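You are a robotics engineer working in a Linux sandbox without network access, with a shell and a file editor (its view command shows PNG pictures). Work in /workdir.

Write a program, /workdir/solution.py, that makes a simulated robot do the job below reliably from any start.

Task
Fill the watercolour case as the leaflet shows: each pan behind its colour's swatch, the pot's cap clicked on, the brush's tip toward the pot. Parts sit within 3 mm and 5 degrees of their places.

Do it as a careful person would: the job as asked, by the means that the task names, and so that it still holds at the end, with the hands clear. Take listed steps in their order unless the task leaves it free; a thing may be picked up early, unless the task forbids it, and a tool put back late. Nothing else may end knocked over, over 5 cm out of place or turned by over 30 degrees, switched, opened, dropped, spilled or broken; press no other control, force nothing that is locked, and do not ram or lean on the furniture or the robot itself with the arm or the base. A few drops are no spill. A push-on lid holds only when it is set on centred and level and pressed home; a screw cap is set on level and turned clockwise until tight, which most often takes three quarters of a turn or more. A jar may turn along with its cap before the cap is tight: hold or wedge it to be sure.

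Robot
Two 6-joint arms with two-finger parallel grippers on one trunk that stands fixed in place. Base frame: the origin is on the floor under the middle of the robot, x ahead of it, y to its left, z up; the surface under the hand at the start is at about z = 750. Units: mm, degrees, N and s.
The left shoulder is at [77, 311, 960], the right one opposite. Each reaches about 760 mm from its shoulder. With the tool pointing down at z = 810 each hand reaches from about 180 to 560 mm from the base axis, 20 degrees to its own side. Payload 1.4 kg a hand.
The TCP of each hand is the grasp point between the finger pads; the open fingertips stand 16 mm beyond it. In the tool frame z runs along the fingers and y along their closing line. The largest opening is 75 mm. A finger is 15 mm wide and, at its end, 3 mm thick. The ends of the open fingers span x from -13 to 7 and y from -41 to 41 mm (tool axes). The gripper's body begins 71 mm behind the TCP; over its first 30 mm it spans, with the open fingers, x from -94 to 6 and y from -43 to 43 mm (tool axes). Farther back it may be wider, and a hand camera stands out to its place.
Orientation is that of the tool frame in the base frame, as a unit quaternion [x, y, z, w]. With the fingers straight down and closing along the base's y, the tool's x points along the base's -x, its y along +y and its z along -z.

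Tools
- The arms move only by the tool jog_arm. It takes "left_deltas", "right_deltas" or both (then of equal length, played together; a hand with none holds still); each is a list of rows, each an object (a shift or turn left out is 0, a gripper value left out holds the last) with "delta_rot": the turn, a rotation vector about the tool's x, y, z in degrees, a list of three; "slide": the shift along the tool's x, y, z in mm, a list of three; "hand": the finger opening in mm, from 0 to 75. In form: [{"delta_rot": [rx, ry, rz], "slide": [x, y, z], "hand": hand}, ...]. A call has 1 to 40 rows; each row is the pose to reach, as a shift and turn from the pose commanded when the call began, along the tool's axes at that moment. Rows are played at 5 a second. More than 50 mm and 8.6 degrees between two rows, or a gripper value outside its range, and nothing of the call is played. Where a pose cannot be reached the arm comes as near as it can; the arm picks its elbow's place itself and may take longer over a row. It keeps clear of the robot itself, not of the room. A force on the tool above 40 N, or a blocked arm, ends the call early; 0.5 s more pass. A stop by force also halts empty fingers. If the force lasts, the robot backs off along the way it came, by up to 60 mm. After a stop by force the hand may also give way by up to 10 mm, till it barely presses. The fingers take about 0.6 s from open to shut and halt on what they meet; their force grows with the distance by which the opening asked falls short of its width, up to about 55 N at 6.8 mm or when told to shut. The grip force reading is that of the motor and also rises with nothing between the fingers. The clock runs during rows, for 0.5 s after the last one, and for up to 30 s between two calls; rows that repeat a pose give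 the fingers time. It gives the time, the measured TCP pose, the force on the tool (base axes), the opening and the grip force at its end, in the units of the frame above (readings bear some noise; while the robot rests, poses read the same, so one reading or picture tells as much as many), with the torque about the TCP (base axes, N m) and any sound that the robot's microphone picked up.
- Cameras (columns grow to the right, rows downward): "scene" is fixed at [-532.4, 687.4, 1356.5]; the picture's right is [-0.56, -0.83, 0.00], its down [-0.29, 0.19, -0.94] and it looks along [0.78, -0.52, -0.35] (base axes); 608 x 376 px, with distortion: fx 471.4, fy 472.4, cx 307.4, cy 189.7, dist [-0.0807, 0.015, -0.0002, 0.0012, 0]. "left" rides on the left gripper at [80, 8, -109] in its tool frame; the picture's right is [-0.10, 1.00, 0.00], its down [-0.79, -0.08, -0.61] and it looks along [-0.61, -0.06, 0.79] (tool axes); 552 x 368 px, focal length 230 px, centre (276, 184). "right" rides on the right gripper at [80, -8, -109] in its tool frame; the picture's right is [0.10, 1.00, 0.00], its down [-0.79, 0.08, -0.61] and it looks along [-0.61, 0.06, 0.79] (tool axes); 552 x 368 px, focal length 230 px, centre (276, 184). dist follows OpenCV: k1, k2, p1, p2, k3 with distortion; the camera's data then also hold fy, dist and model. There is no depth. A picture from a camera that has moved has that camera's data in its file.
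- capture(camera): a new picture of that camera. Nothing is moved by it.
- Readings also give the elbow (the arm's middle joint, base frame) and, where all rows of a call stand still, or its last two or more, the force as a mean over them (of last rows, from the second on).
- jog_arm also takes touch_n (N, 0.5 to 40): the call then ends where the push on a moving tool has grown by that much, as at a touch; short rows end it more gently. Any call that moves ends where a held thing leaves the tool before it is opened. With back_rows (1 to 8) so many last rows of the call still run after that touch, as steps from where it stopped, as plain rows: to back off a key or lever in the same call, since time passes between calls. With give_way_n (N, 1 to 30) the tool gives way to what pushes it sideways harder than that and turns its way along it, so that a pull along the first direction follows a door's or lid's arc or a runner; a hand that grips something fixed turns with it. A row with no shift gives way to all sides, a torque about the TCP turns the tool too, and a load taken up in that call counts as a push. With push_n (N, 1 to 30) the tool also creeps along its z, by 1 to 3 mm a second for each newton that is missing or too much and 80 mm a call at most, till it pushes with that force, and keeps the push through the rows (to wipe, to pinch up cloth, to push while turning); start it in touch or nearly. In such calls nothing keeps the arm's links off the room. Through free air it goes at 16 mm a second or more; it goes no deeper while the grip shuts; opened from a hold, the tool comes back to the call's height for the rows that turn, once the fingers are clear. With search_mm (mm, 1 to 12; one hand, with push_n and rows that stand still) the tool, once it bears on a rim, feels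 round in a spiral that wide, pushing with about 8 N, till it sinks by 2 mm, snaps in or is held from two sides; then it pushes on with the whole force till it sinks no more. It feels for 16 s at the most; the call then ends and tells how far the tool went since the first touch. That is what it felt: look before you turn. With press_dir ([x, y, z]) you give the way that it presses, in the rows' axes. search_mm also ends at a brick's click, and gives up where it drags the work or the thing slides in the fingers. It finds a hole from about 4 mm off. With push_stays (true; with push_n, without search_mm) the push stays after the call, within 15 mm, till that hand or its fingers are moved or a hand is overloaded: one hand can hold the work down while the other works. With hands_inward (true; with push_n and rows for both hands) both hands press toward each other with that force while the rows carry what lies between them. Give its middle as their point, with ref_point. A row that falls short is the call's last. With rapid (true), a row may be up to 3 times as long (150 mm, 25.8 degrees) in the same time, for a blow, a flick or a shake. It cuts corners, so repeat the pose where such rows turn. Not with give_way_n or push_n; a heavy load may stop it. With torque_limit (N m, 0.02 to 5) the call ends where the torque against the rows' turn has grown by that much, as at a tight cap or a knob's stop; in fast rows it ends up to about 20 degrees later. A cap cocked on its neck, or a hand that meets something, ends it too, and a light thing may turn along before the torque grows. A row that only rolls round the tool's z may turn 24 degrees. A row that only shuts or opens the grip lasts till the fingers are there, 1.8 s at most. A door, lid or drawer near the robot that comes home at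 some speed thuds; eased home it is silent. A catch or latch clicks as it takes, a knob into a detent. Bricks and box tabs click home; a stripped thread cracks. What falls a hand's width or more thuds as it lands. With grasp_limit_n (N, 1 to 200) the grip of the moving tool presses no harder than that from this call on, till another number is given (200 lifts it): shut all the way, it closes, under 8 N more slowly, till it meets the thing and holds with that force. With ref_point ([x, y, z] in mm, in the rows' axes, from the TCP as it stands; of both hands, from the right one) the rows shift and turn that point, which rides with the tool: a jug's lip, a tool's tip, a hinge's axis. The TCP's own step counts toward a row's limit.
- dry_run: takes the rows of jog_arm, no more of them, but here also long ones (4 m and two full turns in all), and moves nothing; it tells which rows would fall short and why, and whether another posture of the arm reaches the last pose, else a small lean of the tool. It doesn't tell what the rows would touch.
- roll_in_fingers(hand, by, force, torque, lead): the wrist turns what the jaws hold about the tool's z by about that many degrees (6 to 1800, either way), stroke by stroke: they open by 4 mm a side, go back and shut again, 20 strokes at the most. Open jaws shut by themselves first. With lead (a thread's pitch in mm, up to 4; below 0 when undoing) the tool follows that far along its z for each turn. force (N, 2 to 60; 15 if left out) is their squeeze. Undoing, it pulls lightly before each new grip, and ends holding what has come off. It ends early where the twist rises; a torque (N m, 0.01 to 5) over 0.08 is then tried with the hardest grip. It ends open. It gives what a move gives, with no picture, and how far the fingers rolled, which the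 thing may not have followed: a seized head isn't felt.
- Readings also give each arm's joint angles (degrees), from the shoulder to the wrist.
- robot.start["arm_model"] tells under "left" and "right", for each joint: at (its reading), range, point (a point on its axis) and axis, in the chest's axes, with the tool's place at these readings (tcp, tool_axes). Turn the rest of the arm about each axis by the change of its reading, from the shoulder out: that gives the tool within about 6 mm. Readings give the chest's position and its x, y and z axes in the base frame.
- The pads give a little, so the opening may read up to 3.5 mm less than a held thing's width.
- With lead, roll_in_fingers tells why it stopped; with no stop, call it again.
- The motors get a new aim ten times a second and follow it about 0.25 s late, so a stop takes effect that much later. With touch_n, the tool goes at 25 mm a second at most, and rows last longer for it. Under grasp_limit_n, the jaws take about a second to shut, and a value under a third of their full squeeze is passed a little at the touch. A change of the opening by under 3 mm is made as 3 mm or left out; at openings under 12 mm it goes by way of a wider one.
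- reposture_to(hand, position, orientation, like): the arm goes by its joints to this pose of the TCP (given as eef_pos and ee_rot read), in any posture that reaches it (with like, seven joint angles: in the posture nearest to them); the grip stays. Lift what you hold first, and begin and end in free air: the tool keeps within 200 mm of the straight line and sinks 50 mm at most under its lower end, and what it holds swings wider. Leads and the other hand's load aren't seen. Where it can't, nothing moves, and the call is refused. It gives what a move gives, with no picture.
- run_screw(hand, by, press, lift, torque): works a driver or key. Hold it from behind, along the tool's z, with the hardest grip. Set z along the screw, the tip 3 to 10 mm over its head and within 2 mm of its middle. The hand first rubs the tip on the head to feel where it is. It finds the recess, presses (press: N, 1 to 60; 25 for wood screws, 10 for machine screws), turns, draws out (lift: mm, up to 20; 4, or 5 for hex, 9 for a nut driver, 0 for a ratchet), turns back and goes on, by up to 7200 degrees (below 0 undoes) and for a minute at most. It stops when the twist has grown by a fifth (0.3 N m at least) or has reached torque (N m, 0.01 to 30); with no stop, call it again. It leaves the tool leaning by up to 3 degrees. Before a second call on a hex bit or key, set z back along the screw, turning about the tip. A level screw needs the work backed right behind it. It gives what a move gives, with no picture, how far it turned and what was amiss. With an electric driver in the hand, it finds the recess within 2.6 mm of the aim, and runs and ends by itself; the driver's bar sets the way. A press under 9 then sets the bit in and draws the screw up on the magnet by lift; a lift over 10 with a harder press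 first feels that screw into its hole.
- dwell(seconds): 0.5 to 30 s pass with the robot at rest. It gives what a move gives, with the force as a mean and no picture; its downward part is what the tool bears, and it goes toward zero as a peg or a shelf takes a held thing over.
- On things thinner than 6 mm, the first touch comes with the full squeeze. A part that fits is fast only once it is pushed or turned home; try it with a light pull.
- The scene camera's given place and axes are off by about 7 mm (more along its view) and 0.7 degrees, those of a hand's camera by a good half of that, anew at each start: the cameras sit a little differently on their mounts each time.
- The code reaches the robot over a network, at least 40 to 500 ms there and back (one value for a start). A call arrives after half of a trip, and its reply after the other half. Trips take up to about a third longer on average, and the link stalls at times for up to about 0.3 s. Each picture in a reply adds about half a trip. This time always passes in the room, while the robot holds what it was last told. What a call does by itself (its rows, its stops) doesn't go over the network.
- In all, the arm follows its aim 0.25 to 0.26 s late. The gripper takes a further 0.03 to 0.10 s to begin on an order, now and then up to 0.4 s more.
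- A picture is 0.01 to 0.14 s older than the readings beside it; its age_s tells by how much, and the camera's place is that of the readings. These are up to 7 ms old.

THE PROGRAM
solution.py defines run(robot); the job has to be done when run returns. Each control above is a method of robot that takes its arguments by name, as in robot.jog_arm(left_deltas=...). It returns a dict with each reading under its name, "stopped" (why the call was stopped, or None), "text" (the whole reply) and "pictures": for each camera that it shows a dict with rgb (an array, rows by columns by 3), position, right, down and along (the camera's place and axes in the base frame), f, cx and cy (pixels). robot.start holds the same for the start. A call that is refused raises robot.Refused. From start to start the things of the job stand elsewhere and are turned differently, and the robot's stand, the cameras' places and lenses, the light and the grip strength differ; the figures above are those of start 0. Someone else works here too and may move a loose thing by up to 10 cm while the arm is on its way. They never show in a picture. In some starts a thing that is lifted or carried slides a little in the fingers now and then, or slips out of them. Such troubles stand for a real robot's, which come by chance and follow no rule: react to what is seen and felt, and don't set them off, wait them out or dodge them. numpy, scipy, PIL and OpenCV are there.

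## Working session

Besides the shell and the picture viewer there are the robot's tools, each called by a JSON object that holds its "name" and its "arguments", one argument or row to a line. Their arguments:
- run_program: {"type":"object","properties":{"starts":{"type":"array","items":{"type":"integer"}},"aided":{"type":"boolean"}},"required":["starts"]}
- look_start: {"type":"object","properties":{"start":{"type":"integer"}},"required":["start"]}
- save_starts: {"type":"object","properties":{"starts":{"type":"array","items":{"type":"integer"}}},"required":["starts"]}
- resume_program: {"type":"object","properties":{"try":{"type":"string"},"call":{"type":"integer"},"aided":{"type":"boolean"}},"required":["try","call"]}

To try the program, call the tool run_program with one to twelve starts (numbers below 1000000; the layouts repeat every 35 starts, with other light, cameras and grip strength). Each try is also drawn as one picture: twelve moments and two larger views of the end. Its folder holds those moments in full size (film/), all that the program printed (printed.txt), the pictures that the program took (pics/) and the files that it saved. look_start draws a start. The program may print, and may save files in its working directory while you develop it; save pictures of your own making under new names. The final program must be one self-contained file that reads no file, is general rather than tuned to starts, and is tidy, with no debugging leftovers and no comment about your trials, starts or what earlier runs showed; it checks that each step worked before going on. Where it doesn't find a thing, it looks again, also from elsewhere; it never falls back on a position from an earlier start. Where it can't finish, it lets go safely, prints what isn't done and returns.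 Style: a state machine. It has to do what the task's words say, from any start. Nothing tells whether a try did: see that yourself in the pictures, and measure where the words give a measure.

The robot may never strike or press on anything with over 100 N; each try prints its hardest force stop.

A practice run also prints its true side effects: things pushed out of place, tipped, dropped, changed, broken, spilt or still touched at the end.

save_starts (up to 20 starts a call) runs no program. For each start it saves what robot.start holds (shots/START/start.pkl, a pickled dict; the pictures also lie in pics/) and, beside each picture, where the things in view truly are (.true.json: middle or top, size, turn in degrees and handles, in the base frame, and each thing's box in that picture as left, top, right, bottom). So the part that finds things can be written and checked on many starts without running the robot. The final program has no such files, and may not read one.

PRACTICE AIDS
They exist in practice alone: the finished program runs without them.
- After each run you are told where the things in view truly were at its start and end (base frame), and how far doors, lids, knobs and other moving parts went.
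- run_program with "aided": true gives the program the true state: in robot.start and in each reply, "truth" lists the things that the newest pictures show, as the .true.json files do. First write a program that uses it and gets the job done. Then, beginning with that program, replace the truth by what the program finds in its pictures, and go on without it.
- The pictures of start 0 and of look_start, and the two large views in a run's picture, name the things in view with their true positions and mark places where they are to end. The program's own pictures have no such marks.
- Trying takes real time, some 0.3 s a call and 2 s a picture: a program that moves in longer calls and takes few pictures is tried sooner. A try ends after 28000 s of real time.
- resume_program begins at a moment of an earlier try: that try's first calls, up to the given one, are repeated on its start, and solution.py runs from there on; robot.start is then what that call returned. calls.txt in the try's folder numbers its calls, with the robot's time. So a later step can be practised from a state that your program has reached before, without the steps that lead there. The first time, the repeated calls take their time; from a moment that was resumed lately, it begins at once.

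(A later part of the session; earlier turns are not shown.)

View /workdir/tmp/a.png

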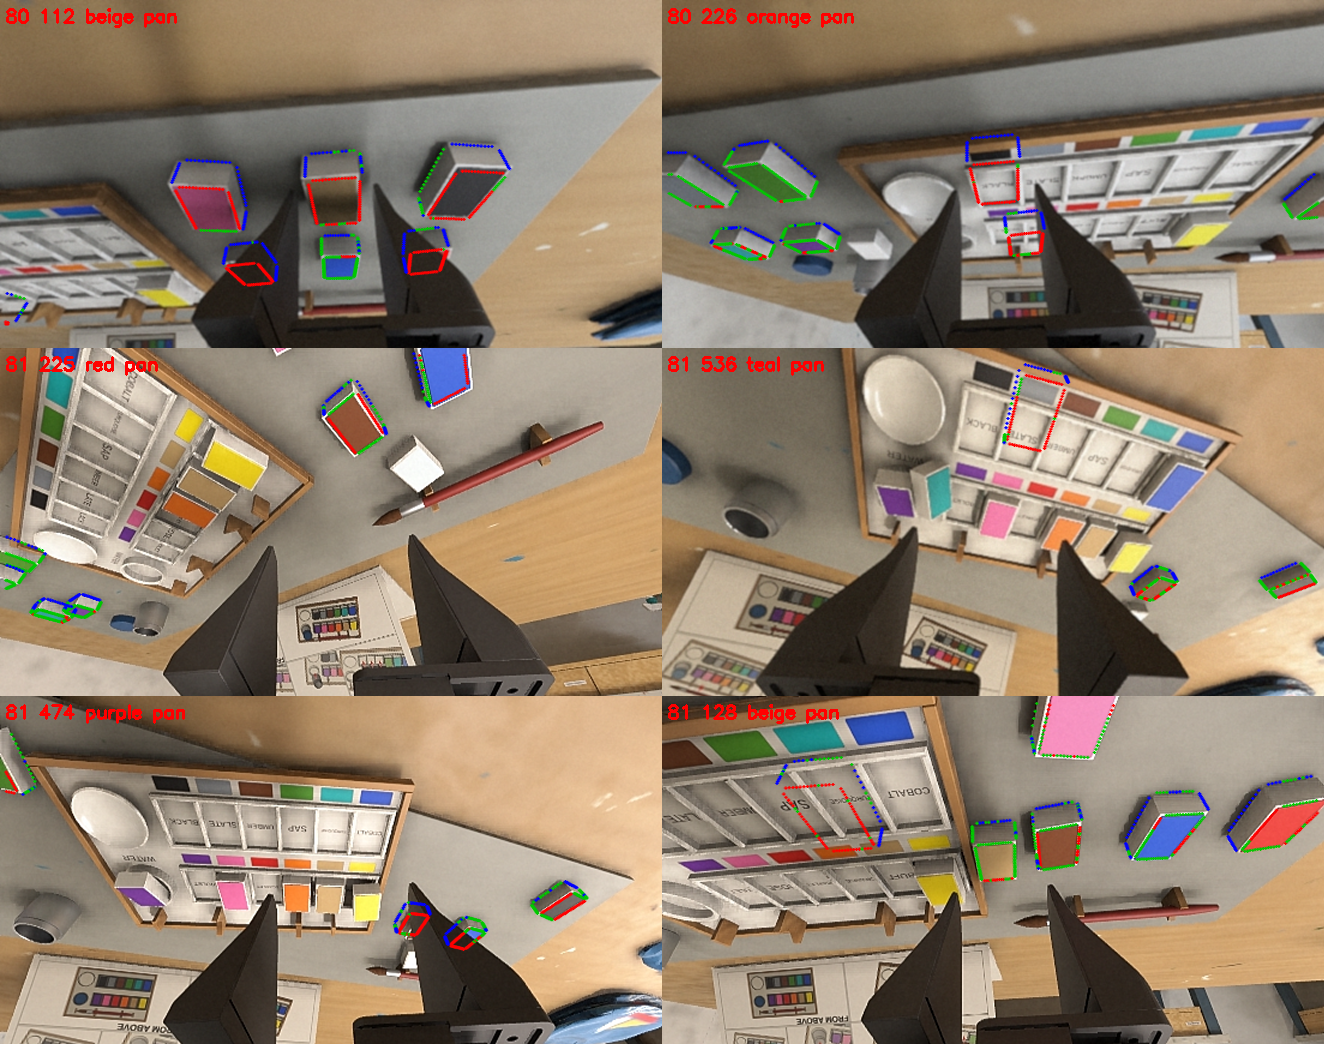

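```bash
cd /workdir && cat build.sh && wc -l src/* && cat src/a_geometry.py src/b_vision.py
```

```text
#!/bin/sh
# build.sh final | build.sh 'OPT.update(...)'
cd /workdir
cat src/a_geometry.py src/b_vision.py src/c_models.py src/d_arm.py src/e_world.py src/f_job.py > solution.py
if [ "$1" != final ]; then cat src/z_dev.py >> solution.py; echo "$1" >> solution.py; fi
python -m py_compile solution.py
  128 src/a_geometry.py
  190 src/b_vision.py
  348 src/c_models.py
  189 src/d_arm.py
  244 src/e_world.py
  463 src/f_job.py
  116 src/z_dev.py
 1678 total
"""Fills the watercolour case: twelve pans, the water pot, its cap and the brush.

The hand cameras do all the measuring. Each arm is calibrated against the case
as it works, and every part is steered into its place by sight.

Units are mm and degrees; poses are 4 x 4 matrices. The case's frame lies in the
middle of its floor, x away from the robot, y to the left.
"""
import enum
import itertools
from collections import Counter, namedtuple

import cv2
import numpy as np
from scipy.ndimage import gaussian_filter1d
from scipy.optimize import least_squares, linear_sum_assignment
from scipy.spatial import ConvexHull
from scipy.spatial.transform import Rotation

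RAD = np.pi / 180
X, Y, Z = np.eye(3)


# ---------------------------------------------------------------- geometry

def unit(v):
    v = np.asarray(v, float)
    return v / (np.linalg.norm(v, axis=-1, keepdims=True) + 1e-12)


def rotation(vector):
    return cv2.Rodrigues(np.asarray(vector, float) * RAD)[0]


def pose(position=(0, 0, 0), axes=np.eye(3)):
    T = np.eye(4)
    T[:3, :3], T[:3, 3] = axes, position
    return T


def turn(vector):
    return pose(axes=rotation(vector))


def inverse(T):
    return np.linalg.inv(T)


def apply(T, points):
    return np.asarray(points, float) @ T[:3, :3].T + T[:3, 3]


def twist(x):
    """The pose of a shift x[:3] and a rotation vector x[3:]."""
    return pose(x[:3], rotation(x[3:]))


def untwist(T):
    return np.r_[T[:3, 3], Rotation.from_matrix(T[:3, :3]).as_rotvec() / RAD]


def gap(A, B):
    """The shift and turn from A to B, along the world's axes."""
    return untwist(pose(B[:3, 3] - A[:3, 3], B[:3, :3] @ A[:3, :3].T))


def nudged(T, x):
    """The pose whose `gap` from T is x."""
    return pose(T[:3, 3] + x[:3], rotation(x[3:]) @ T[:3, :3])


def distance(A, B):
    return np.linalg.norm(A[:3, 3] - B[:3, 3])


def raised(T, height):
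    return pose(Z * height) @ T


def heading(T):
    return np.arctan2(T[1, 0], T[0, 0]) / RAD


def tilt(T):
    return np.arccos(np.clip(T[2, 2], -1, 1)) / RAD


def levelled(T, height=None):
    x, y, z = T[:3, 3]
    return pose((x, y, z if height is None else height), rotation(Z * heading(T)))


def leaning(pitch):
    """Tool axes with the camera toward -x and the fingers pitched toward +x."""
    return turn(Y * (180 - pitch))


class Solid:
    """A convex body, which hides things and is kept clear of."""

    def __init__(self, corners, spacing=6):
        self.corners = np.asarray(corners, float)
        hull = ConvexHull(self.corners)
        planes = np.unique(hull.equations.round(5), axis=0)
        self.normals, self.offsets = planes[:, :3], planes[:, 3]
        links = {pair for face in hull.simplices for pair in itertools.combinations(sorted(face), 2)}
        ends = [self.corners[list(pair)] for pair in links]
        self.skin = np.vstack([np.linspace(a, b, 2 + int(np.linalg.norm(b - a) / spacing)) for a, b in ends])

    def clearance(self, points):
        return (points @ self.normals.T + self.offsets).max(axis=1)

    def hides(self, eye, points, margin):
        rays = points - eye
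        rate = rays @ self.normals.T + 1e-9
        crossing = (margin - self.normals @ eye - self.offsets) / rate
        enter = np.where(rate < 0, crossing, 0).max(axis=1)
        leave = np.where(rate > 0, crossing, 1).min(axis=1)
        return (enter < leave) & (enter < 1 - (2 + 2 * margin) / np.linalg.norm(rays, axis=1))


def box(xs, ys, zs, spacing=6):
    return Solid(list(itertools.product(xs, ys, zs)), spacing)


def drum(radius, height, x=0, y=0):
    angles = np.arange(0, 360, 30) * RAD
    return Solid([(x + radius * np.cos(a), y + radius * np.sin(a), z) for a in angles for z in (0, height)], 15)


# ---------------------------------------------------------------- edges in pictures

BRIGHTER, DARKER, ANY = (1, 1, 1), (-1, -1, -1), (0, 0, 0)
Fit = namedtuple("Fit", "pose quality support score")


def edge(points, along, outward, change, weight=1.0, sure=True, rim=0.0, play=0.15):
    """Rows of edge samples. `change` is how the colour goes on crossing outward, `rim` the width of a
    thin bright band that begins there, `play` how far the true edge may be from the model's.
    `sure` samples always show, so they tell how good a fit is."""
    rows = np.empty((len(points), 16))
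    rows[:, 0:3], rows[:, 3:6], rows[:, 6:9] = points, along, outward
    rows[:, 9:12], rows[:, 12:16] = unit(change), (weight, sure, rim, play)
    return rows


def line(a, b, count, outward, *look, **options):
    a, b = np.asarray(a, float), np.asarray(b, float)
    shares = (np.arange(count)[:, None] + 0.5) / count
    return edge(a + shares * (b - a), unit(b - a), outward, *look, **options)


def rectangle(centre, half_x, half_y, spacing, *look, **options):
    sides = []
    for out, along, depth, half in ((X, Y, half_x, half_y - 1.5), (Y, X, half_y, half_x - 1.5)):
        for sign in (1, -1):
            middle = np.asarray(centre) + sign * depth * out
            count = max(2, round(2 * half / spacing))
            sides.append(line(middle - half * along, middle + half * along, count, sign * out, *look, **options))
    return np.vstack(sides)


def circle(centre, radius, *look, facing=None, outward=None, count=40, **options):
    """A level circle, or the half of it that faces a direction."""
    angles = np.arange(count) * 2 * np.pi / count
    radial = np.c_[np.cos(angles), np.sin(angles), np.zeros(count)]
    if facing is not None:
        radial = radial[radial @ unit(facing * (X + Y)) > 0.15]
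    return edge(np.asarray(centre) + radius * radial, np.cross(Z, radial),
                radial if outward is None else outward, *look, **options)


def flanks(eye, lower, upper, count, *look, **options):
    """The two outlines of a round body along z, between two (radius, z) rings."""
    (r0, z0), (r1, z1) = lower, upper
    away = max(np.hypot(*eye[:2]), r0 + r1)
    swing = np.arccos(np.clip((r0 + (r1 - r0) * (eye[2] - z0) / (z1 - z0)) / away, -0.9, 0.9))
    angles = np.arctan2(eye[1], eye[0]) + np.array([swing, -swing])
    radial = np.c_[np.cos(angles), np.sin(angles), np.zeros(2)]
    return np.vstack([line(r0 * d + z0 * Z, r1 * d + z1 * Z, count, d, *look, **options) for d in radial])


def moved(T, edges):
    R = T[:3, :3].T
    return np.c_[apply(T, edges[:, :3]), edges[:, 3:6] @ R, edges[:, 6:9] @ R, edges[:, 9:]]


class View:
    """A hand camera's picture, with the poses of the camera and the tool."""

    def __init__(self, picture, cast, tool, mount, opening):
        self.image = cv2.GaussianBlur((picture["rgb"] / cast).astype(np.float32), (0, 0), 0.6)
        self.focal = picture["f"]
        self.centre = np.array([picture["cx"], picture["cy"]]) - 0.5
        self.tool, self.mount, self.opening = tool, mount, opening
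        self.anchored = False

    @property
    def camera(self):
        return self.tool @ self.mount

    def hand(self):
        return [(self.tool @ T, solid) for T, solid in hand_solids(self.opening)]

    def pixels(self, local):
        return self.focal * local[..., :2] / np.maximum(local[..., 2:], 5) + self.centre

    def project(self, points):
        return self.pixels(apply(inverse(self.camera), points))

    def rays(self, pixels):
        return unit(np.c_[(pixels - self.centre) / self.focal, np.ones(len(pixels))]) @ self.camera[:3, :3].T

    def on_plane(self, pixels, height):
        rays, eye = self.rays(pixels), self.camera[:3, 3]
        return eye + rays * (height - eye[2]) / np.minimum(rays[:, 2:], -0.05)

    def shows(self, points, screens, margin=0.8):
        """Which points lie in the picture and behind none of the screens."""
        seen = (np.abs(self.project(points) - self.centre) < self.centre - 4).all(axis=1)
        for T, solid in screens:
            back = inverse(T)
            seen[seen] = ~solid.hides(apply(back, self.camera[:3, 3]), apply(back, points[seen]), margin)
        return seen

    def sample(self, pixels):
        return cv2.remap(self.image, pixels.astype(np.float32), None, cv2.INTER_LINEAR,
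                         borderMode=cv2.BORDER_REPLICATE)

    def profiles(self, edges, steps):
        """For each edge sample: its pixel, its normal in the picture, the pixels to a mm along that,
        and how much the colour changes in the expected way at each step along it."""
        spots = self.project(edges[:, :3])
        along = unit(self.project(edges[:, :3] + 0.1 * edges[:, 3:6]) - spots)
        normals = along[:, ::-1] * (-1, 1)
        scale = 10 * ((self.project(edges[:, :3] + 0.1 * edges[:, 6:9]) - spots) * normals).sum(axis=1)
        normals *= np.where(scale < 0, -1, 1)[:, None]
        track = spots[:, None] + steps[:, None] * normals[:, None]
        rise = sum(self.sample(track + k * along[:, None] + normals[:, None] / 2)
                   - self.sample(track + k * along[:, None] - normals[:, None] / 2) for k in (-1, 0, 1)) / 3
        change = edges[:, 9:12]
        return spots, normals, np.abs(scale), np.where(
            change.any(axis=1)[:, None], np.einsum("nsc,nc->ns", rise, change), np.linalg.norm(rise, axis=2))

    def vote(self, edges, reach):
        """Like `match`, but with one shift in the picture for all samples."""
        spots, normals, _, rise = self.profiles(edges, np.arange(-reach, reach + 1.0))
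        gain = np.sqrt(np.clip(gaussian_filter1d(rise, 1), 0, 60)) * edges[:, 12:13]
        shifts = np.array([shift for shift in itertools.product(range(-reach, reach + 1), repeat=2)
                           if np.hypot(*shift) <= reach])
        scores = np.take_along_axis(gain, np.round(normals @ shifts.T).astype(int) + reach, axis=1).sum(axis=0)
        best = (scores * (1 - 0.1 * np.hypot(*shifts.T) / reach)).argmax()
        return normals, spots + shifts[best], np.full(len(edges), 20)

    def match(self, edges, reach):
        """For each edge sample: its normal in the picture, the best edge along it, and its strength."""
        steps = np.arange(-reach - 0.5, reach + 5.5, 0.5)
        spots, normals, scale, rise = self.profiles(edges, steps)
        before, here, after, steps = rise[:, :-2], rise[:, 1:-1], rise[:, 2:], steps[1:-1]
        peaks = (here >= before) & (here > after) & (here > 6) & (steps <= reach)
        scores = peaks * np.sqrt(np.abs(here)) * np.exp(-0.5 * (steps / reach) ** 2)
        best = np.arange(len(edges)), scores.argmax(axis=1)
        a, b, c = before[best], here[best], after[best]
        offsets = steps[best[1]] + np.clip(0.25 * (a - c) / np.minimum(a - 2 * b + c, -1e-6), -1, 1)
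        strength = b * peaks[best]

        # Blur pushes a thin rim's two edges apart, the weaker one the farther.
        widths, beyond = edges[:, 14:15] * scale[:, None], steps - offsets[:, None]
        fall = np.maximum(-here, 0) * ((widths > 0) & (beyond > 0) & (beyond < widths + 3.5))
        excess = (fall ** 3 * (beyond - widths)).sum(axis=1) / ((fall ** 3).sum(axis=1) + 1e-6)
        excess = np.minimum(excess, np.maximum(3 - widths[:, 0], 0.3))
        offsets += excess * fall.max(axis=1) / (fall.max(axis=1) + strength + 1e-6)
        return normals, spots + offsets[:, None] * normals, strength


def fit(views, edges_from, guess, slack, search=0, reaches=(4, 3, 2, 2), pivot=None, screens=View.hand):
    """The pose near `guess` at which a model's edges lie on those in the pictures.

    `slack` holds the standard deviations about the guess, along and about the axes of `pivot` (the
    guess's own, if none is given). The model is first sought as a whole, within `search` pixels."""
    pivot = guess if pivot is None else pivot
    stiffness = np.diag(1 / np.square(np.asarray(slack, float)))
    T, models = guess, []
    for view in views:
        edges = edges_from(view, apply(inverse(T), view.camera[:3, 3]))
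        seen = view.shows(apply(T, edges[:, :3]), screens(view))
        if seen.sum() > 5:
            models.append((view, edges[seen], edges[:, 13].sum()))
    if not models:
        return Fit(guess, 0.0, 0.0, 0.0)
    for find, reach in [(View.vote, search)] * (search > 0) + [(View.match, reach) for reach in reaches]:
        matches = [find(view, moved(T, edges), reach) for view, edges, _ in models]
        scale = np.clip(reach / 4, 0.4, 2)
        for _ in range(3):
            offset = untwist(inverse(pivot) @ T @ inverse(guess) @ pivot)
            normal, pull, agreeing, score = stiffness.copy(), stiffness @ offset, 0, 0
            for (view, edges, _), (normals, targets, strength) in zip(models, matches):
                points, to_camera = apply(inverse(pivot) @ T, edges[:, :3]), inverse(view.camera) @ pivot
                local = apply(to_camera, points)
                errors = ((view.pixels(local) - targets) * normals).sum(axis=1)
                depth = np.maximum(local[:, 2:], 5)
                slope = np.c_[normals, -(normals * local[:, :2]).sum(axis=1) / depth[:, 0]] * view.focal / depth
                slope = slope @ to_camera[:3, :3]
                slope = np.c_[slope, np.cross(points, slope) * RAD]
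                play = edges[:, 15] * view.focal / depth[:, 0]
                weights = edges[:, 12] ** 2 * np.minimum(strength / 20, 1) / (scale ** 2 + play ** 2 + errors ** 2) / 4
                normal += slope.T @ (slope * weights[:, None])
                pull += slope.T @ (errors * weights)
                agreeing += edges[(strength > 0) & (np.abs(errors) < np.hypot(0.7, play)), 13].sum()
                score += edges[:, 12] @ (np.minimum(strength / 20, 1) / (1 + errors ** 2 / (0.5 + play ** 2)))
            T = pivot @ twist(-np.linalg.solve(normal, pull)) @ inverse(pivot) @ T
    in_sight = sum(edges[:, 13].sum() for _, edges, _ in models)
    return Fit(twist(untwist(T)), agreeing / max(in_sight, 1), agreeing / max(count for _, _, count in models),
               score / sum(edges[:, 12].sum() for _, edges, _ in models))


def best_fit(results):
    return max(results, key=lambda result: result.score)
```

```bash
cd /workdir && cat src/c_models.py
```

```text
# ---------------------------------------------------------------- the hand

FINGERTIP = np.array([1.3, 0, 15.5])      # middle of the fingers' ends, in the tool's frame
FINGER_BACK = ((2.75, 15.5), (5.16, 1.5), (7.86, -12.5), (12.2, -22.5), (20.5, -42.5))   # (thickness, z)
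FINGER_FLARE = ((-3.4, 15.7), (-23.4, -3.1), (-43.4, -27.0), (-58.4, -43.6))             # (x, z)
FINGER_FRONT = 6.1


def finger_face(z):
    return 0.05 * (15.5 - z) - 0.29


def finger_solids(side):
    sections = [[(FINGER_FRONT, finger_face(z), z), (FINGER_FRONT, back, z),
                 (flare, finger_face(z), z), (flare, finger_face(z) + 3, z)]
                for z, back, flare in ((15.5, 2.75, -3.4), (-12.5, 7.9, -31.3), (-44, 21, -58.4), (-56, 21, -58.4))]
    return [Solid(np.array(a + b) * (1, side, 1), spacing)
            for a, b, spacing in zip(sections, sections[1:], (4, 8, 12))]


FINGERS = {side: finger_solids(side) for side in (1, -1)}
PALM = box((-94, 6), (-44, 44), (-101, -56), 12)
CAMERA_BODY = box((55, 105), (-30, 30), (-135, -95), 12)


def hand_solids(opening):
    fingers = [(pose(Y * side * opening / 2), solid) for side in (1, -1) for solid in FINGERS[side]]
    return fingers + [(np.eye(4), PALM)]


def hand_points(opening):
    return np.vstack([apply(T, solid.skin) for T, solid in hand_solids(opening)] + [CAMERA_BODY.skin])


def finger_edges(view, eye):
    edges, opening = [], view.opening
    for side in (1, -1):
        back = [(FINGER_FRONT, side * (opening / 2 + t), z) for t, z in FINGER_BACK]
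        flare = [(x, side * (opening / 2 + finger_face(z)), z) for x, z in FINGER_FLARE]
        edges += [line(a, b, 6, side * Y, BRIGHTER) for a, b in zip(back, back[1:])]
        edges += [line(a, b, 6, -side * Y, BRIGHTER) for a, b in zip(flare, flare[1:])]
        end = np.array(back[0]) - side * Y * 1.4
        edges.append(line(end - 0.4 * Y, end + 0.4 * Y, 3, Z, BRIGHTER))
    return np.vstack(edges)


def camera_mount(side):
    along = unit((-0.6095, -0.0598 * side, 0.7905))
    down = unit(np.cross(along, (-0.0977 * side, 0.9952, 0)))
    return pose((80, 8 * side, -108.8), np.transpose([np.cross(down, along), down, along]))


# ---------------------------------------------------------------- the case

MAT, TABLE = -8.6, -18.6                  # heights in the case's frame
PAINTS = {                                # in the leaflet's order: back row, then front row, from the left
    "yellow": (238, 226, 70), "beige": (214, 188, 138), "orange": (240, 142, 62), "red": (220, 55, 52),
    "pink": (238, 130, 190), "purple": (122, 58, 165), "blue": (75, 100, 205), "teal": (70, 188, 188),
    "green": (98, 166, 72), "brown": (128, 84, 66), "grey": (135, 146, 160), "black": (55, 55, 58)}
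SWATCHES = {name: np.array([-7.7 if i < 6 else -77.6, 113.08 - 32.06 * (i % 6), 0]) for i, name in enumerate(PAINTS)}
SWATCH_HUES = {"yellow": (56, 9, 0.35), "red": (0, 10, 0.5), "pink": (328, 16, 0.2), "purple": (278, 20, 0.3),
               "blue": (228, 16, 0.3), "teal": (178, 22, 0.25), "green": (103, 25, 0.25)}   # hue, spread, saturation
POCKET_FROM_SWATCH = X * 31.65
RING = np.array([25.7, -101.2, 0])
BRUSH_SEAT = np.array([70, -8.5, 17.4])
MAT_FRONT = -125
GROUND = [box((MAT_FRONT, 300), (-500, 500), (TABLE, MAT), 1000),
          box((-600, 600), (-900, 900), (TABLE - 50, TABLE), 1000)]
WHITE, WOOD = np.array([225, 225, 220]), np.array([185, 135, 85])
CASE_X, CASE_Y, FRAME_WIDTH, FRAME_TOP = 91.95, 140.1, 5.7, 5.55
SWATCH_EDGES = np.vstack([rectangle(SWATCHES[name], 5.22, 12.9, 3.5, WHITE - paint) for name, paint in PAINTS.items()])
CASE_FLOOR = box((-CASE_X, CASE_X), (-CASE_Y, CASE_Y), (MAT, 0), 100)
CASE_FRAME = (
    [box((s * CASE_X, s * (CASE_X - FRAME_WIDTH)), (-CASE_Y, CASE_Y), (0, FRAME_TOP), 100) for s in (1, -1)]
    + [box((-CASE_X, CASE_X), (s * CASE_Y, s * (CASE_Y - FRAME_WIDTH)), (0, FRAME_TOP), 100) for s in (1, -1)])
CASE_FITTINGS = (
    [box((x - 24, x + 24), (-65, 131), (0, 5), 100) for x in (24, -46)]
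    + [drum(24.1, 10, *RING[:2]), drum(27, 8, -44, -102)]
    + [box((58, 82), (y - 3, y + 3), (0, 22)) for y in (49, -41)]
    + [box((62, 78), (y - 2, y + 2), (0, 21)) for y in (89, -106)])


def case_edges(eye):
    edges = [SWATCH_EDGES, circle(RING + 10 * Z, 24.1, DARKER, weight=0.6, sure=False)]
    for out, depth, half in ((X, CASE_X, CASE_Y), (-X, CASE_X, CASE_Y), (Y, CASE_Y, CASE_X), (-Y, CASE_Y, CASE_X)):
        inner, along = depth - FRAME_WIDTH, np.cross(Z, out) * (half - 8)
        shade = (-1, -0.8, -0.5)
        strips = [(depth, FRAME_TOP, -Z, shade) if eye @ out > depth else (depth, FRAME_TOP, out, (-1, 0, 1))]
        if eye @ out < inner:
            strips += [(inner, 0, -out, BRIGHTER), (inner, FRAME_TOP, -Z, shade)]
        else:
            strips += [(inner, FRAME_TOP, -out, WHITE - WOOD)]
        for reach, height, outward, change in strips:
            middle = reach * out + height * Z
            edges.append(line(middle - along, middle + along, 30, outward, change, 0.4))
    return np.vstack(edges)


def colour_cast(view, case):
    """The tint that the case's white floor has in a picture."""
    grid = apply(case, list(itertools.product(np.linspace(-80, 80, 17), np.linspace(-130, 130, 27), [0])))
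    colours = view.sample(view.project(grid[view.shows(grid, view.hand())])[None])[0] + 1
    return np.median(colours / colours.mean(axis=1, keepdims=True), axis=0)


def swatch_spots(view):
    """Names and pixels of the patches that have a swatch's hue."""
    hue, saturation, value = cv2.split(cv2.cvtColor(view.image / 255, cv2.COLOR_RGB2HSV))
    spots = []
    for name, (middle, spread, least) in SWATCH_HUES.items():
        mask = (np.abs((hue - middle + 180) % 360 - 180) < spread) & (saturation > least) & (value > 0.2)
        _, _, stats, centres = cv2.connectedComponentsWithStats(mask.astype(np.uint8))
        steep = view.rays(centres[1:])[:, 2] < -0.35 if len(centres) > 1 else []
        patches = sorted((k + 1 for k in np.flatnonzero(steep)), key=lambda k: -stats[k, 4])
        spots += [(name, centres[k]) for k in patches[:5] if stats[k, 4] >= 10]
    return spots


def guess_case(view):
    """A rough pose of the case from the pattern of its swatches, or None."""
    spots = swatch_spots(view)
    if len(spots) < 4:
        return None
    names, pixels = np.array([s[0] for s in spots]), np.array([s[1] for s in spots])
    model = np.array([SWATCHES[name] for name in names])
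    rays = view.rays(pixels)
    seen, printed = (rays[:, :2] / -rays[:, 2:]) @ (1, 1j), model[:, :2] @ (1, 1j)
    best, most = None, 2.8
    for a, b in itertools.combinations(range(len(spots)), 2):
        scale = (printed[a] - printed[b]) / (seen[a] - seen[b] + 1e-9)
        if 40 < abs(scale) < 450:
            misses = np.abs(printed[a] + scale * (seen - seen[a]) - printed)
            score = sum(max(0, 1 - misses[names == name].min() / 25) for name in set(names))
            if score > most:
                best, most = (scale, printed[a] - scale * seen[a], misses), score
    if best is None:
        return None
    scale, foot, misses = best
    used = [k for k in range(len(spots)) if misses[k] < 25 and misses[k] == misses[names == names[k]].min()]
    eye = pose(view.camera[:3, 3])
    first = turn(-Z * np.angle(scale) / RAD) @ pose((-foot.real, -foot.imag, -abs(scale)))

    def errors(x):
        return np.r_[(view.project(apply(eye @ twist(x) @ first, model[used])) - pixels[used]).ravel(), x[3:5] / 3]

    return eye @ twist(least_squares(errors, np.zeros(6), loss="cauchy", f_scale=2, max_nfev=40).x) @ first


# ---------------------------------------------------------------- the parts

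Grip = namedtuple("Grip", "pose width cost")
PITCHES = (6, 12, 18, 24, 29, 34)


def grip_at(point, width, pitch, yaw=0, cost=0):
    """A way to hold a part: the tool's pose in its frame, with the fingers' ends at `point`."""
    return Grip(pose(point) @ turn(Z * yaw) @ leaning(pitch) @ pose(-FINGERTIP), width, cost + pitch / 10)


def flat_regions(view):
    smooth = cv2.GaussianBlur(view.image, (0, 0), 0.7)
    slope = np.sqrt((cv2.Sobel(smooth, -1, 1, 0) ** 2 + cv2.Sobel(smooth, -1, 0, 1) ** 2).sum(axis=2)) / 8
    return [slope < limit for limit in (3, 6, 12)]


class Pan:
    """Origin in the middle of its bottom, x along its length."""
    width, height, face = 27, 18, 18
    lengths, widths = (29, 46), (17, 32)
    rim, lies_at, squeeze, least_quality = 5, (0,), 20, 0.88
    symmetries, spin = [np.eye(4), turn(Z * 180)], np.zeros(3)
    solid = box((-20, 20), (-13.5, 13.5), (0, 18))
    paint, body, rim_level = np.array([18.85, 12.35, 0]), np.array([20, 13.6, 0]), 17.4
    regions = staticmethod(flat_regions)

    def __init__(self, colour):
        self.off_paint = WHITE - colour

    def top_edges(self, eye, spacing=1.5, play=0.15):
        """The paint stands a little proud of the white rim, and hides its far side from a low eye."""
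        edges = []
        for out in (X, Y, -X, -Y):
            depth, along = self.paint @ abs(out), np.cross(Z, out) * (self.paint - 1.5)
            behind = (depth - eye @ out) / max(eye[2] - self.face, 1)
            rim = 1.15 - max(behind, 0) * (self.face - self.rim_level)
            middle = depth * out + Z * (self.face if behind > 0 else self.rim_level)
            edges.append(line(middle - along, middle + along, round(2 * np.linalg.norm(along) / spacing), out,
                              self.off_paint if rim > 0.6 else ANY, rim=max(rim, 0), play=play))
        return np.vstack(edges)

    def edges(self, view, eye):
        edges, facing = [self.top_edges(eye)], lambda out: eye @ out > self.body @ abs(out)
        for out in filter(facing, (X, Y, -X, -Y)):
            middle, across = self.body * out, np.cross(Z, out)
            along = across * (self.body - 2)
            edges.append(line(middle - along, middle + along, 12, -Z, ANY, 0.7, sure=False))
            for side in (across, -across):
                if not facing(side):
                    corner = middle + self.body * side
                    edges.append(line(corner + 2 * Z, corner + 16 * Z, 12, side, ANY, sure=False))
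        return np.vstack(edges)

    def seeds(self, outline):
        return [outline]

    def grips(self):
        return ([grip_at(Z * 11.8, self.width, pitch) for pitch in PITCHES]
                + [grip_at(Z * 8, 40, pitch, 90, cost=2) for pitch in PITCHES + (40,)])


class Pot:
    """Origin in the middle of its bottom."""
    width, height, face = 40, 43, 43
    lengths, widths = (25, 42), (22, 38)
    rim, lies_at, squeeze, least_quality = 10, (0,), 25, 0.88
    symmetries, spin = [turn(Z * yaw) for yaw in range(0, 360, 15)], Z
    solid = drum(20, 43)

    def regions(self, view):
        grey = view.image.mean(axis=2)
        closed = cv2.morphologyEx(grey, cv2.MORPH_CLOSE, np.ones((51, 51), np.uint8))
        return [grey < share * closed for share in (0.45, 0.65)]

    def edges(self, view, eye):
        return np.vstack([circle(Z * 43, 15.6, BRIGHTER, count=72, rim=1.8),
                          circle(Z * 0, 20, BRIGHTER, facing=eye, weight=0.4, sure=False),
                          flanks(eye, (20, 3), (20, 32), 10, ANY, weight=0.7, sure=False)])

    def seeds(self, outline):
        return [outline]

    def grips(self):
        return [grip_at(Z * 24, self.width, pitch) for pitch in PITCHES + (40,)]


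class Cap:
    """Origin in the middle of its open underside."""
    width, height, face = 43, 14, 9
    lengths, widths = (40, 85), (36, 52)
    rim, lies_at, squeeze, least_quality = 7, (0,), 30, 0.88
    symmetries, spin = Pot.symmetries, Z
    solid = drum(21.5, 14)
    off_blue = (1, 0.3, -0.9)

    def regions(self, view):
        red, _, blue = cv2.split(view.image)
        return [blue > share * red + 8 for share in (1.15, 1.5)]

    def edges(self, view, eye):
        top, below_chamfer = (circle(Z * z, radius, self.off_blue, count=72) for radius, z in ((19.8, 14), (21.2, 12.5)))
        outward = (eye - below_chamfer[:, :3]) * below_chamfer[:, 6:9]
        side_shows, chamfer_shows = outward.sum(axis=1) > 0, outward.sum(axis=1) + eye[2] - 12.5 > 0
        foot = circle(Z * 0, 21.2, self.off_blue, facing=eye, count=72)
        faint = circle(Z * 0, 21.2, ANY, facing=eye, count=72, weight=0.5, sure=False)
        before_pot = foot[:, 6:9] @ unit(eye * (X + Y)) > 0.6
        return np.vstack([top[~chamfer_shows], below_chamfer[chamfer_shows & ~side_shows],
                          foot[~before_pot], faint[before_pot],
                          flanks(eye, (21.2, 1), (21.2, 12), 5, self.off_blue)])

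    def seeds(self, outline):
        return [outline]

    def grips(self):
        return [grip_at(Z * (2.5 + 4.8 * np.sin(pitch * RAD)), self.width, pitch) for pitch in PITCHES + (40,)]


class Brush:
    """Origin in the middle of its axis, x toward its tip."""
    width, height, face = 10, 5, 0
    lengths, widths = (110, 160), (7, 28)
    rim, lies_at, squeeze, least_quality = 10, (5.6, 18), 40, 0.7
    stands = [box((x - 3, x + 3), (-12, 12), (-18, 4.5)) for x in (-57.5, 32.5)]
    symmetries, spin = [turn(X * roll) for roll in range(-56, 57, 8)], X
    solid = box((-93.5, 93.5), (-5, 5), (-5, 5))
    off_red = (-0.6, 1, -0.3)
    lying = turn(Y * 90)

    def regions(self, view):
        red, green, blue = cv2.split(view.image)
        return [(0.6 * red + 0.3 * blue - green > least) & (red > blue) for least in (0, 15)]

    def edges(self, view, eye):
        eye = apply(inverse(self.lying), eye)
        return moved(self.lying, np.vstack([
            flanks(eye, (3.05, -93), (4.87, -68), 6, self.off_red, play=0.4),
            flanks(eye, (4.87, -68), (4.87, 39), 22, self.off_red, 0.7, play=0.4),
            flanks(eye, (6.1, 69), (5.3, 77), 2, BRIGHTER, play=0.3),
            flanks(eye, (5.3, 77), (3.7, 85), 3, BRIGHTER, play=0.3),
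            flanks(eye, (3.7, 85), (0.5, 93), 2, BRIGHTER, play=0.3),
            circle(Z * -93.5, 3, self.off_red, facing=eye * np.sign(eye[2] + 93.5), outward=-Z, count=16),
            circle(Z * 41, 5, self.off_red, facing=eye, outward=Z, count=20),
            circle(Z * 63, 5, DARKER, facing=eye, outward=Z, count=20)]))

    def seeds(self, outline):
        return [outline @ turn(Z * yaw) @ pose(X * 26) for yaw in (0, 180)]

    def grips(self):
        return [grip_at((x, 0, -4), self.width, pitch, yaw, cost=abs(x) / 60 + yaw / 360 - pitch / 20)
                for x in (-70, -33, -10, 12) for pitch in (4, 14, 24, 30) for yaw in (0, 180)]


PANS = {name: Pan(colour) for name, colour in PAINTS.items()}
PAN, POT, CAP, BRUSH = Pan(np.zeros(3)), Pot(), Cap(), Brush()


def alike(shape, T, other):
    """Of the poses in which a part looks as it does at T, the one that is turned least from another."""
    T = max((T @ S for S in shape.symmetries), key=lambda T: np.trace(T[:3, :3].T @ other[:3, :3]))
    return T @ turn(untwist(inverse(T) @ other)[3:] * shape.spin)


def locate(views, shape, guess, slack, search=0, **options):
    result = best_fit(fit(views, shape.edges, guess, slack, reach, **options) for reach in {0, search})
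    return result._replace(pose=alike(shape, result.pose, guess))


def departure(shape, T, other):
    """How the corners of a part at T are shifted from those of the part at another pose."""
    return apply(alike(shape, T, other), shape.solid.corners) - apply(other, shape.solid.corners)


def likelier(shape, level, askew, margin):
    """Of a level fit and a free one, the free one only if it is clearly better and stands clearly higher."""
    rise = departure(shape, askew.pose, level.pose)[:, 2].max()
    return askew if rise > 3.5 and askew.score > level.score + margin else level


def outlines(view, shape, height):
    """Poses of the patches in a picture that are about as large as the shape's face at that height."""
    halo = np.array([(1, 0), (-1, 0), (0, 1), (0, -1)]) * (1.5 if isinstance(shape, Pan) else 0.3)
    found = []
    for mask in shape.regions(view):
        contours, family = cv2.findContours(mask.astype(np.uint8), cv2.RETR_CCOMP, cv2.CHAIN_APPROX_NONE)
        for k, contour in enumerate(contours):
            if family[0, k, 3] >= 0 or not 30 < len(contour) < 900:
                continue
            hull = cv2.convexHull(contour)
            pixels = (hull + halo).reshape(-1, 2)
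            if cv2.contourArea(contour) < 0.6 * cv2.contourArea(hull) or view.rays(pixels)[:, 2].max() > -0.25:
                continue
            (x, y), (a, b), angle = cv2.minAreaRect(view.on_plane(pixels, height)[:, :2].astype(np.float32))
            T = pose((x, y, height - shape.face), rotation(Z * (angle if a > b else angle + 90)))
            if (shape.lengths[0] < max(a, b) < shape.lengths[1] and shape.widths[0] < min(a, b) < shape.widths[1]
                    and all(distance(T, other) > 2.5 for other in found)):
                found.append(T)
    return found
```

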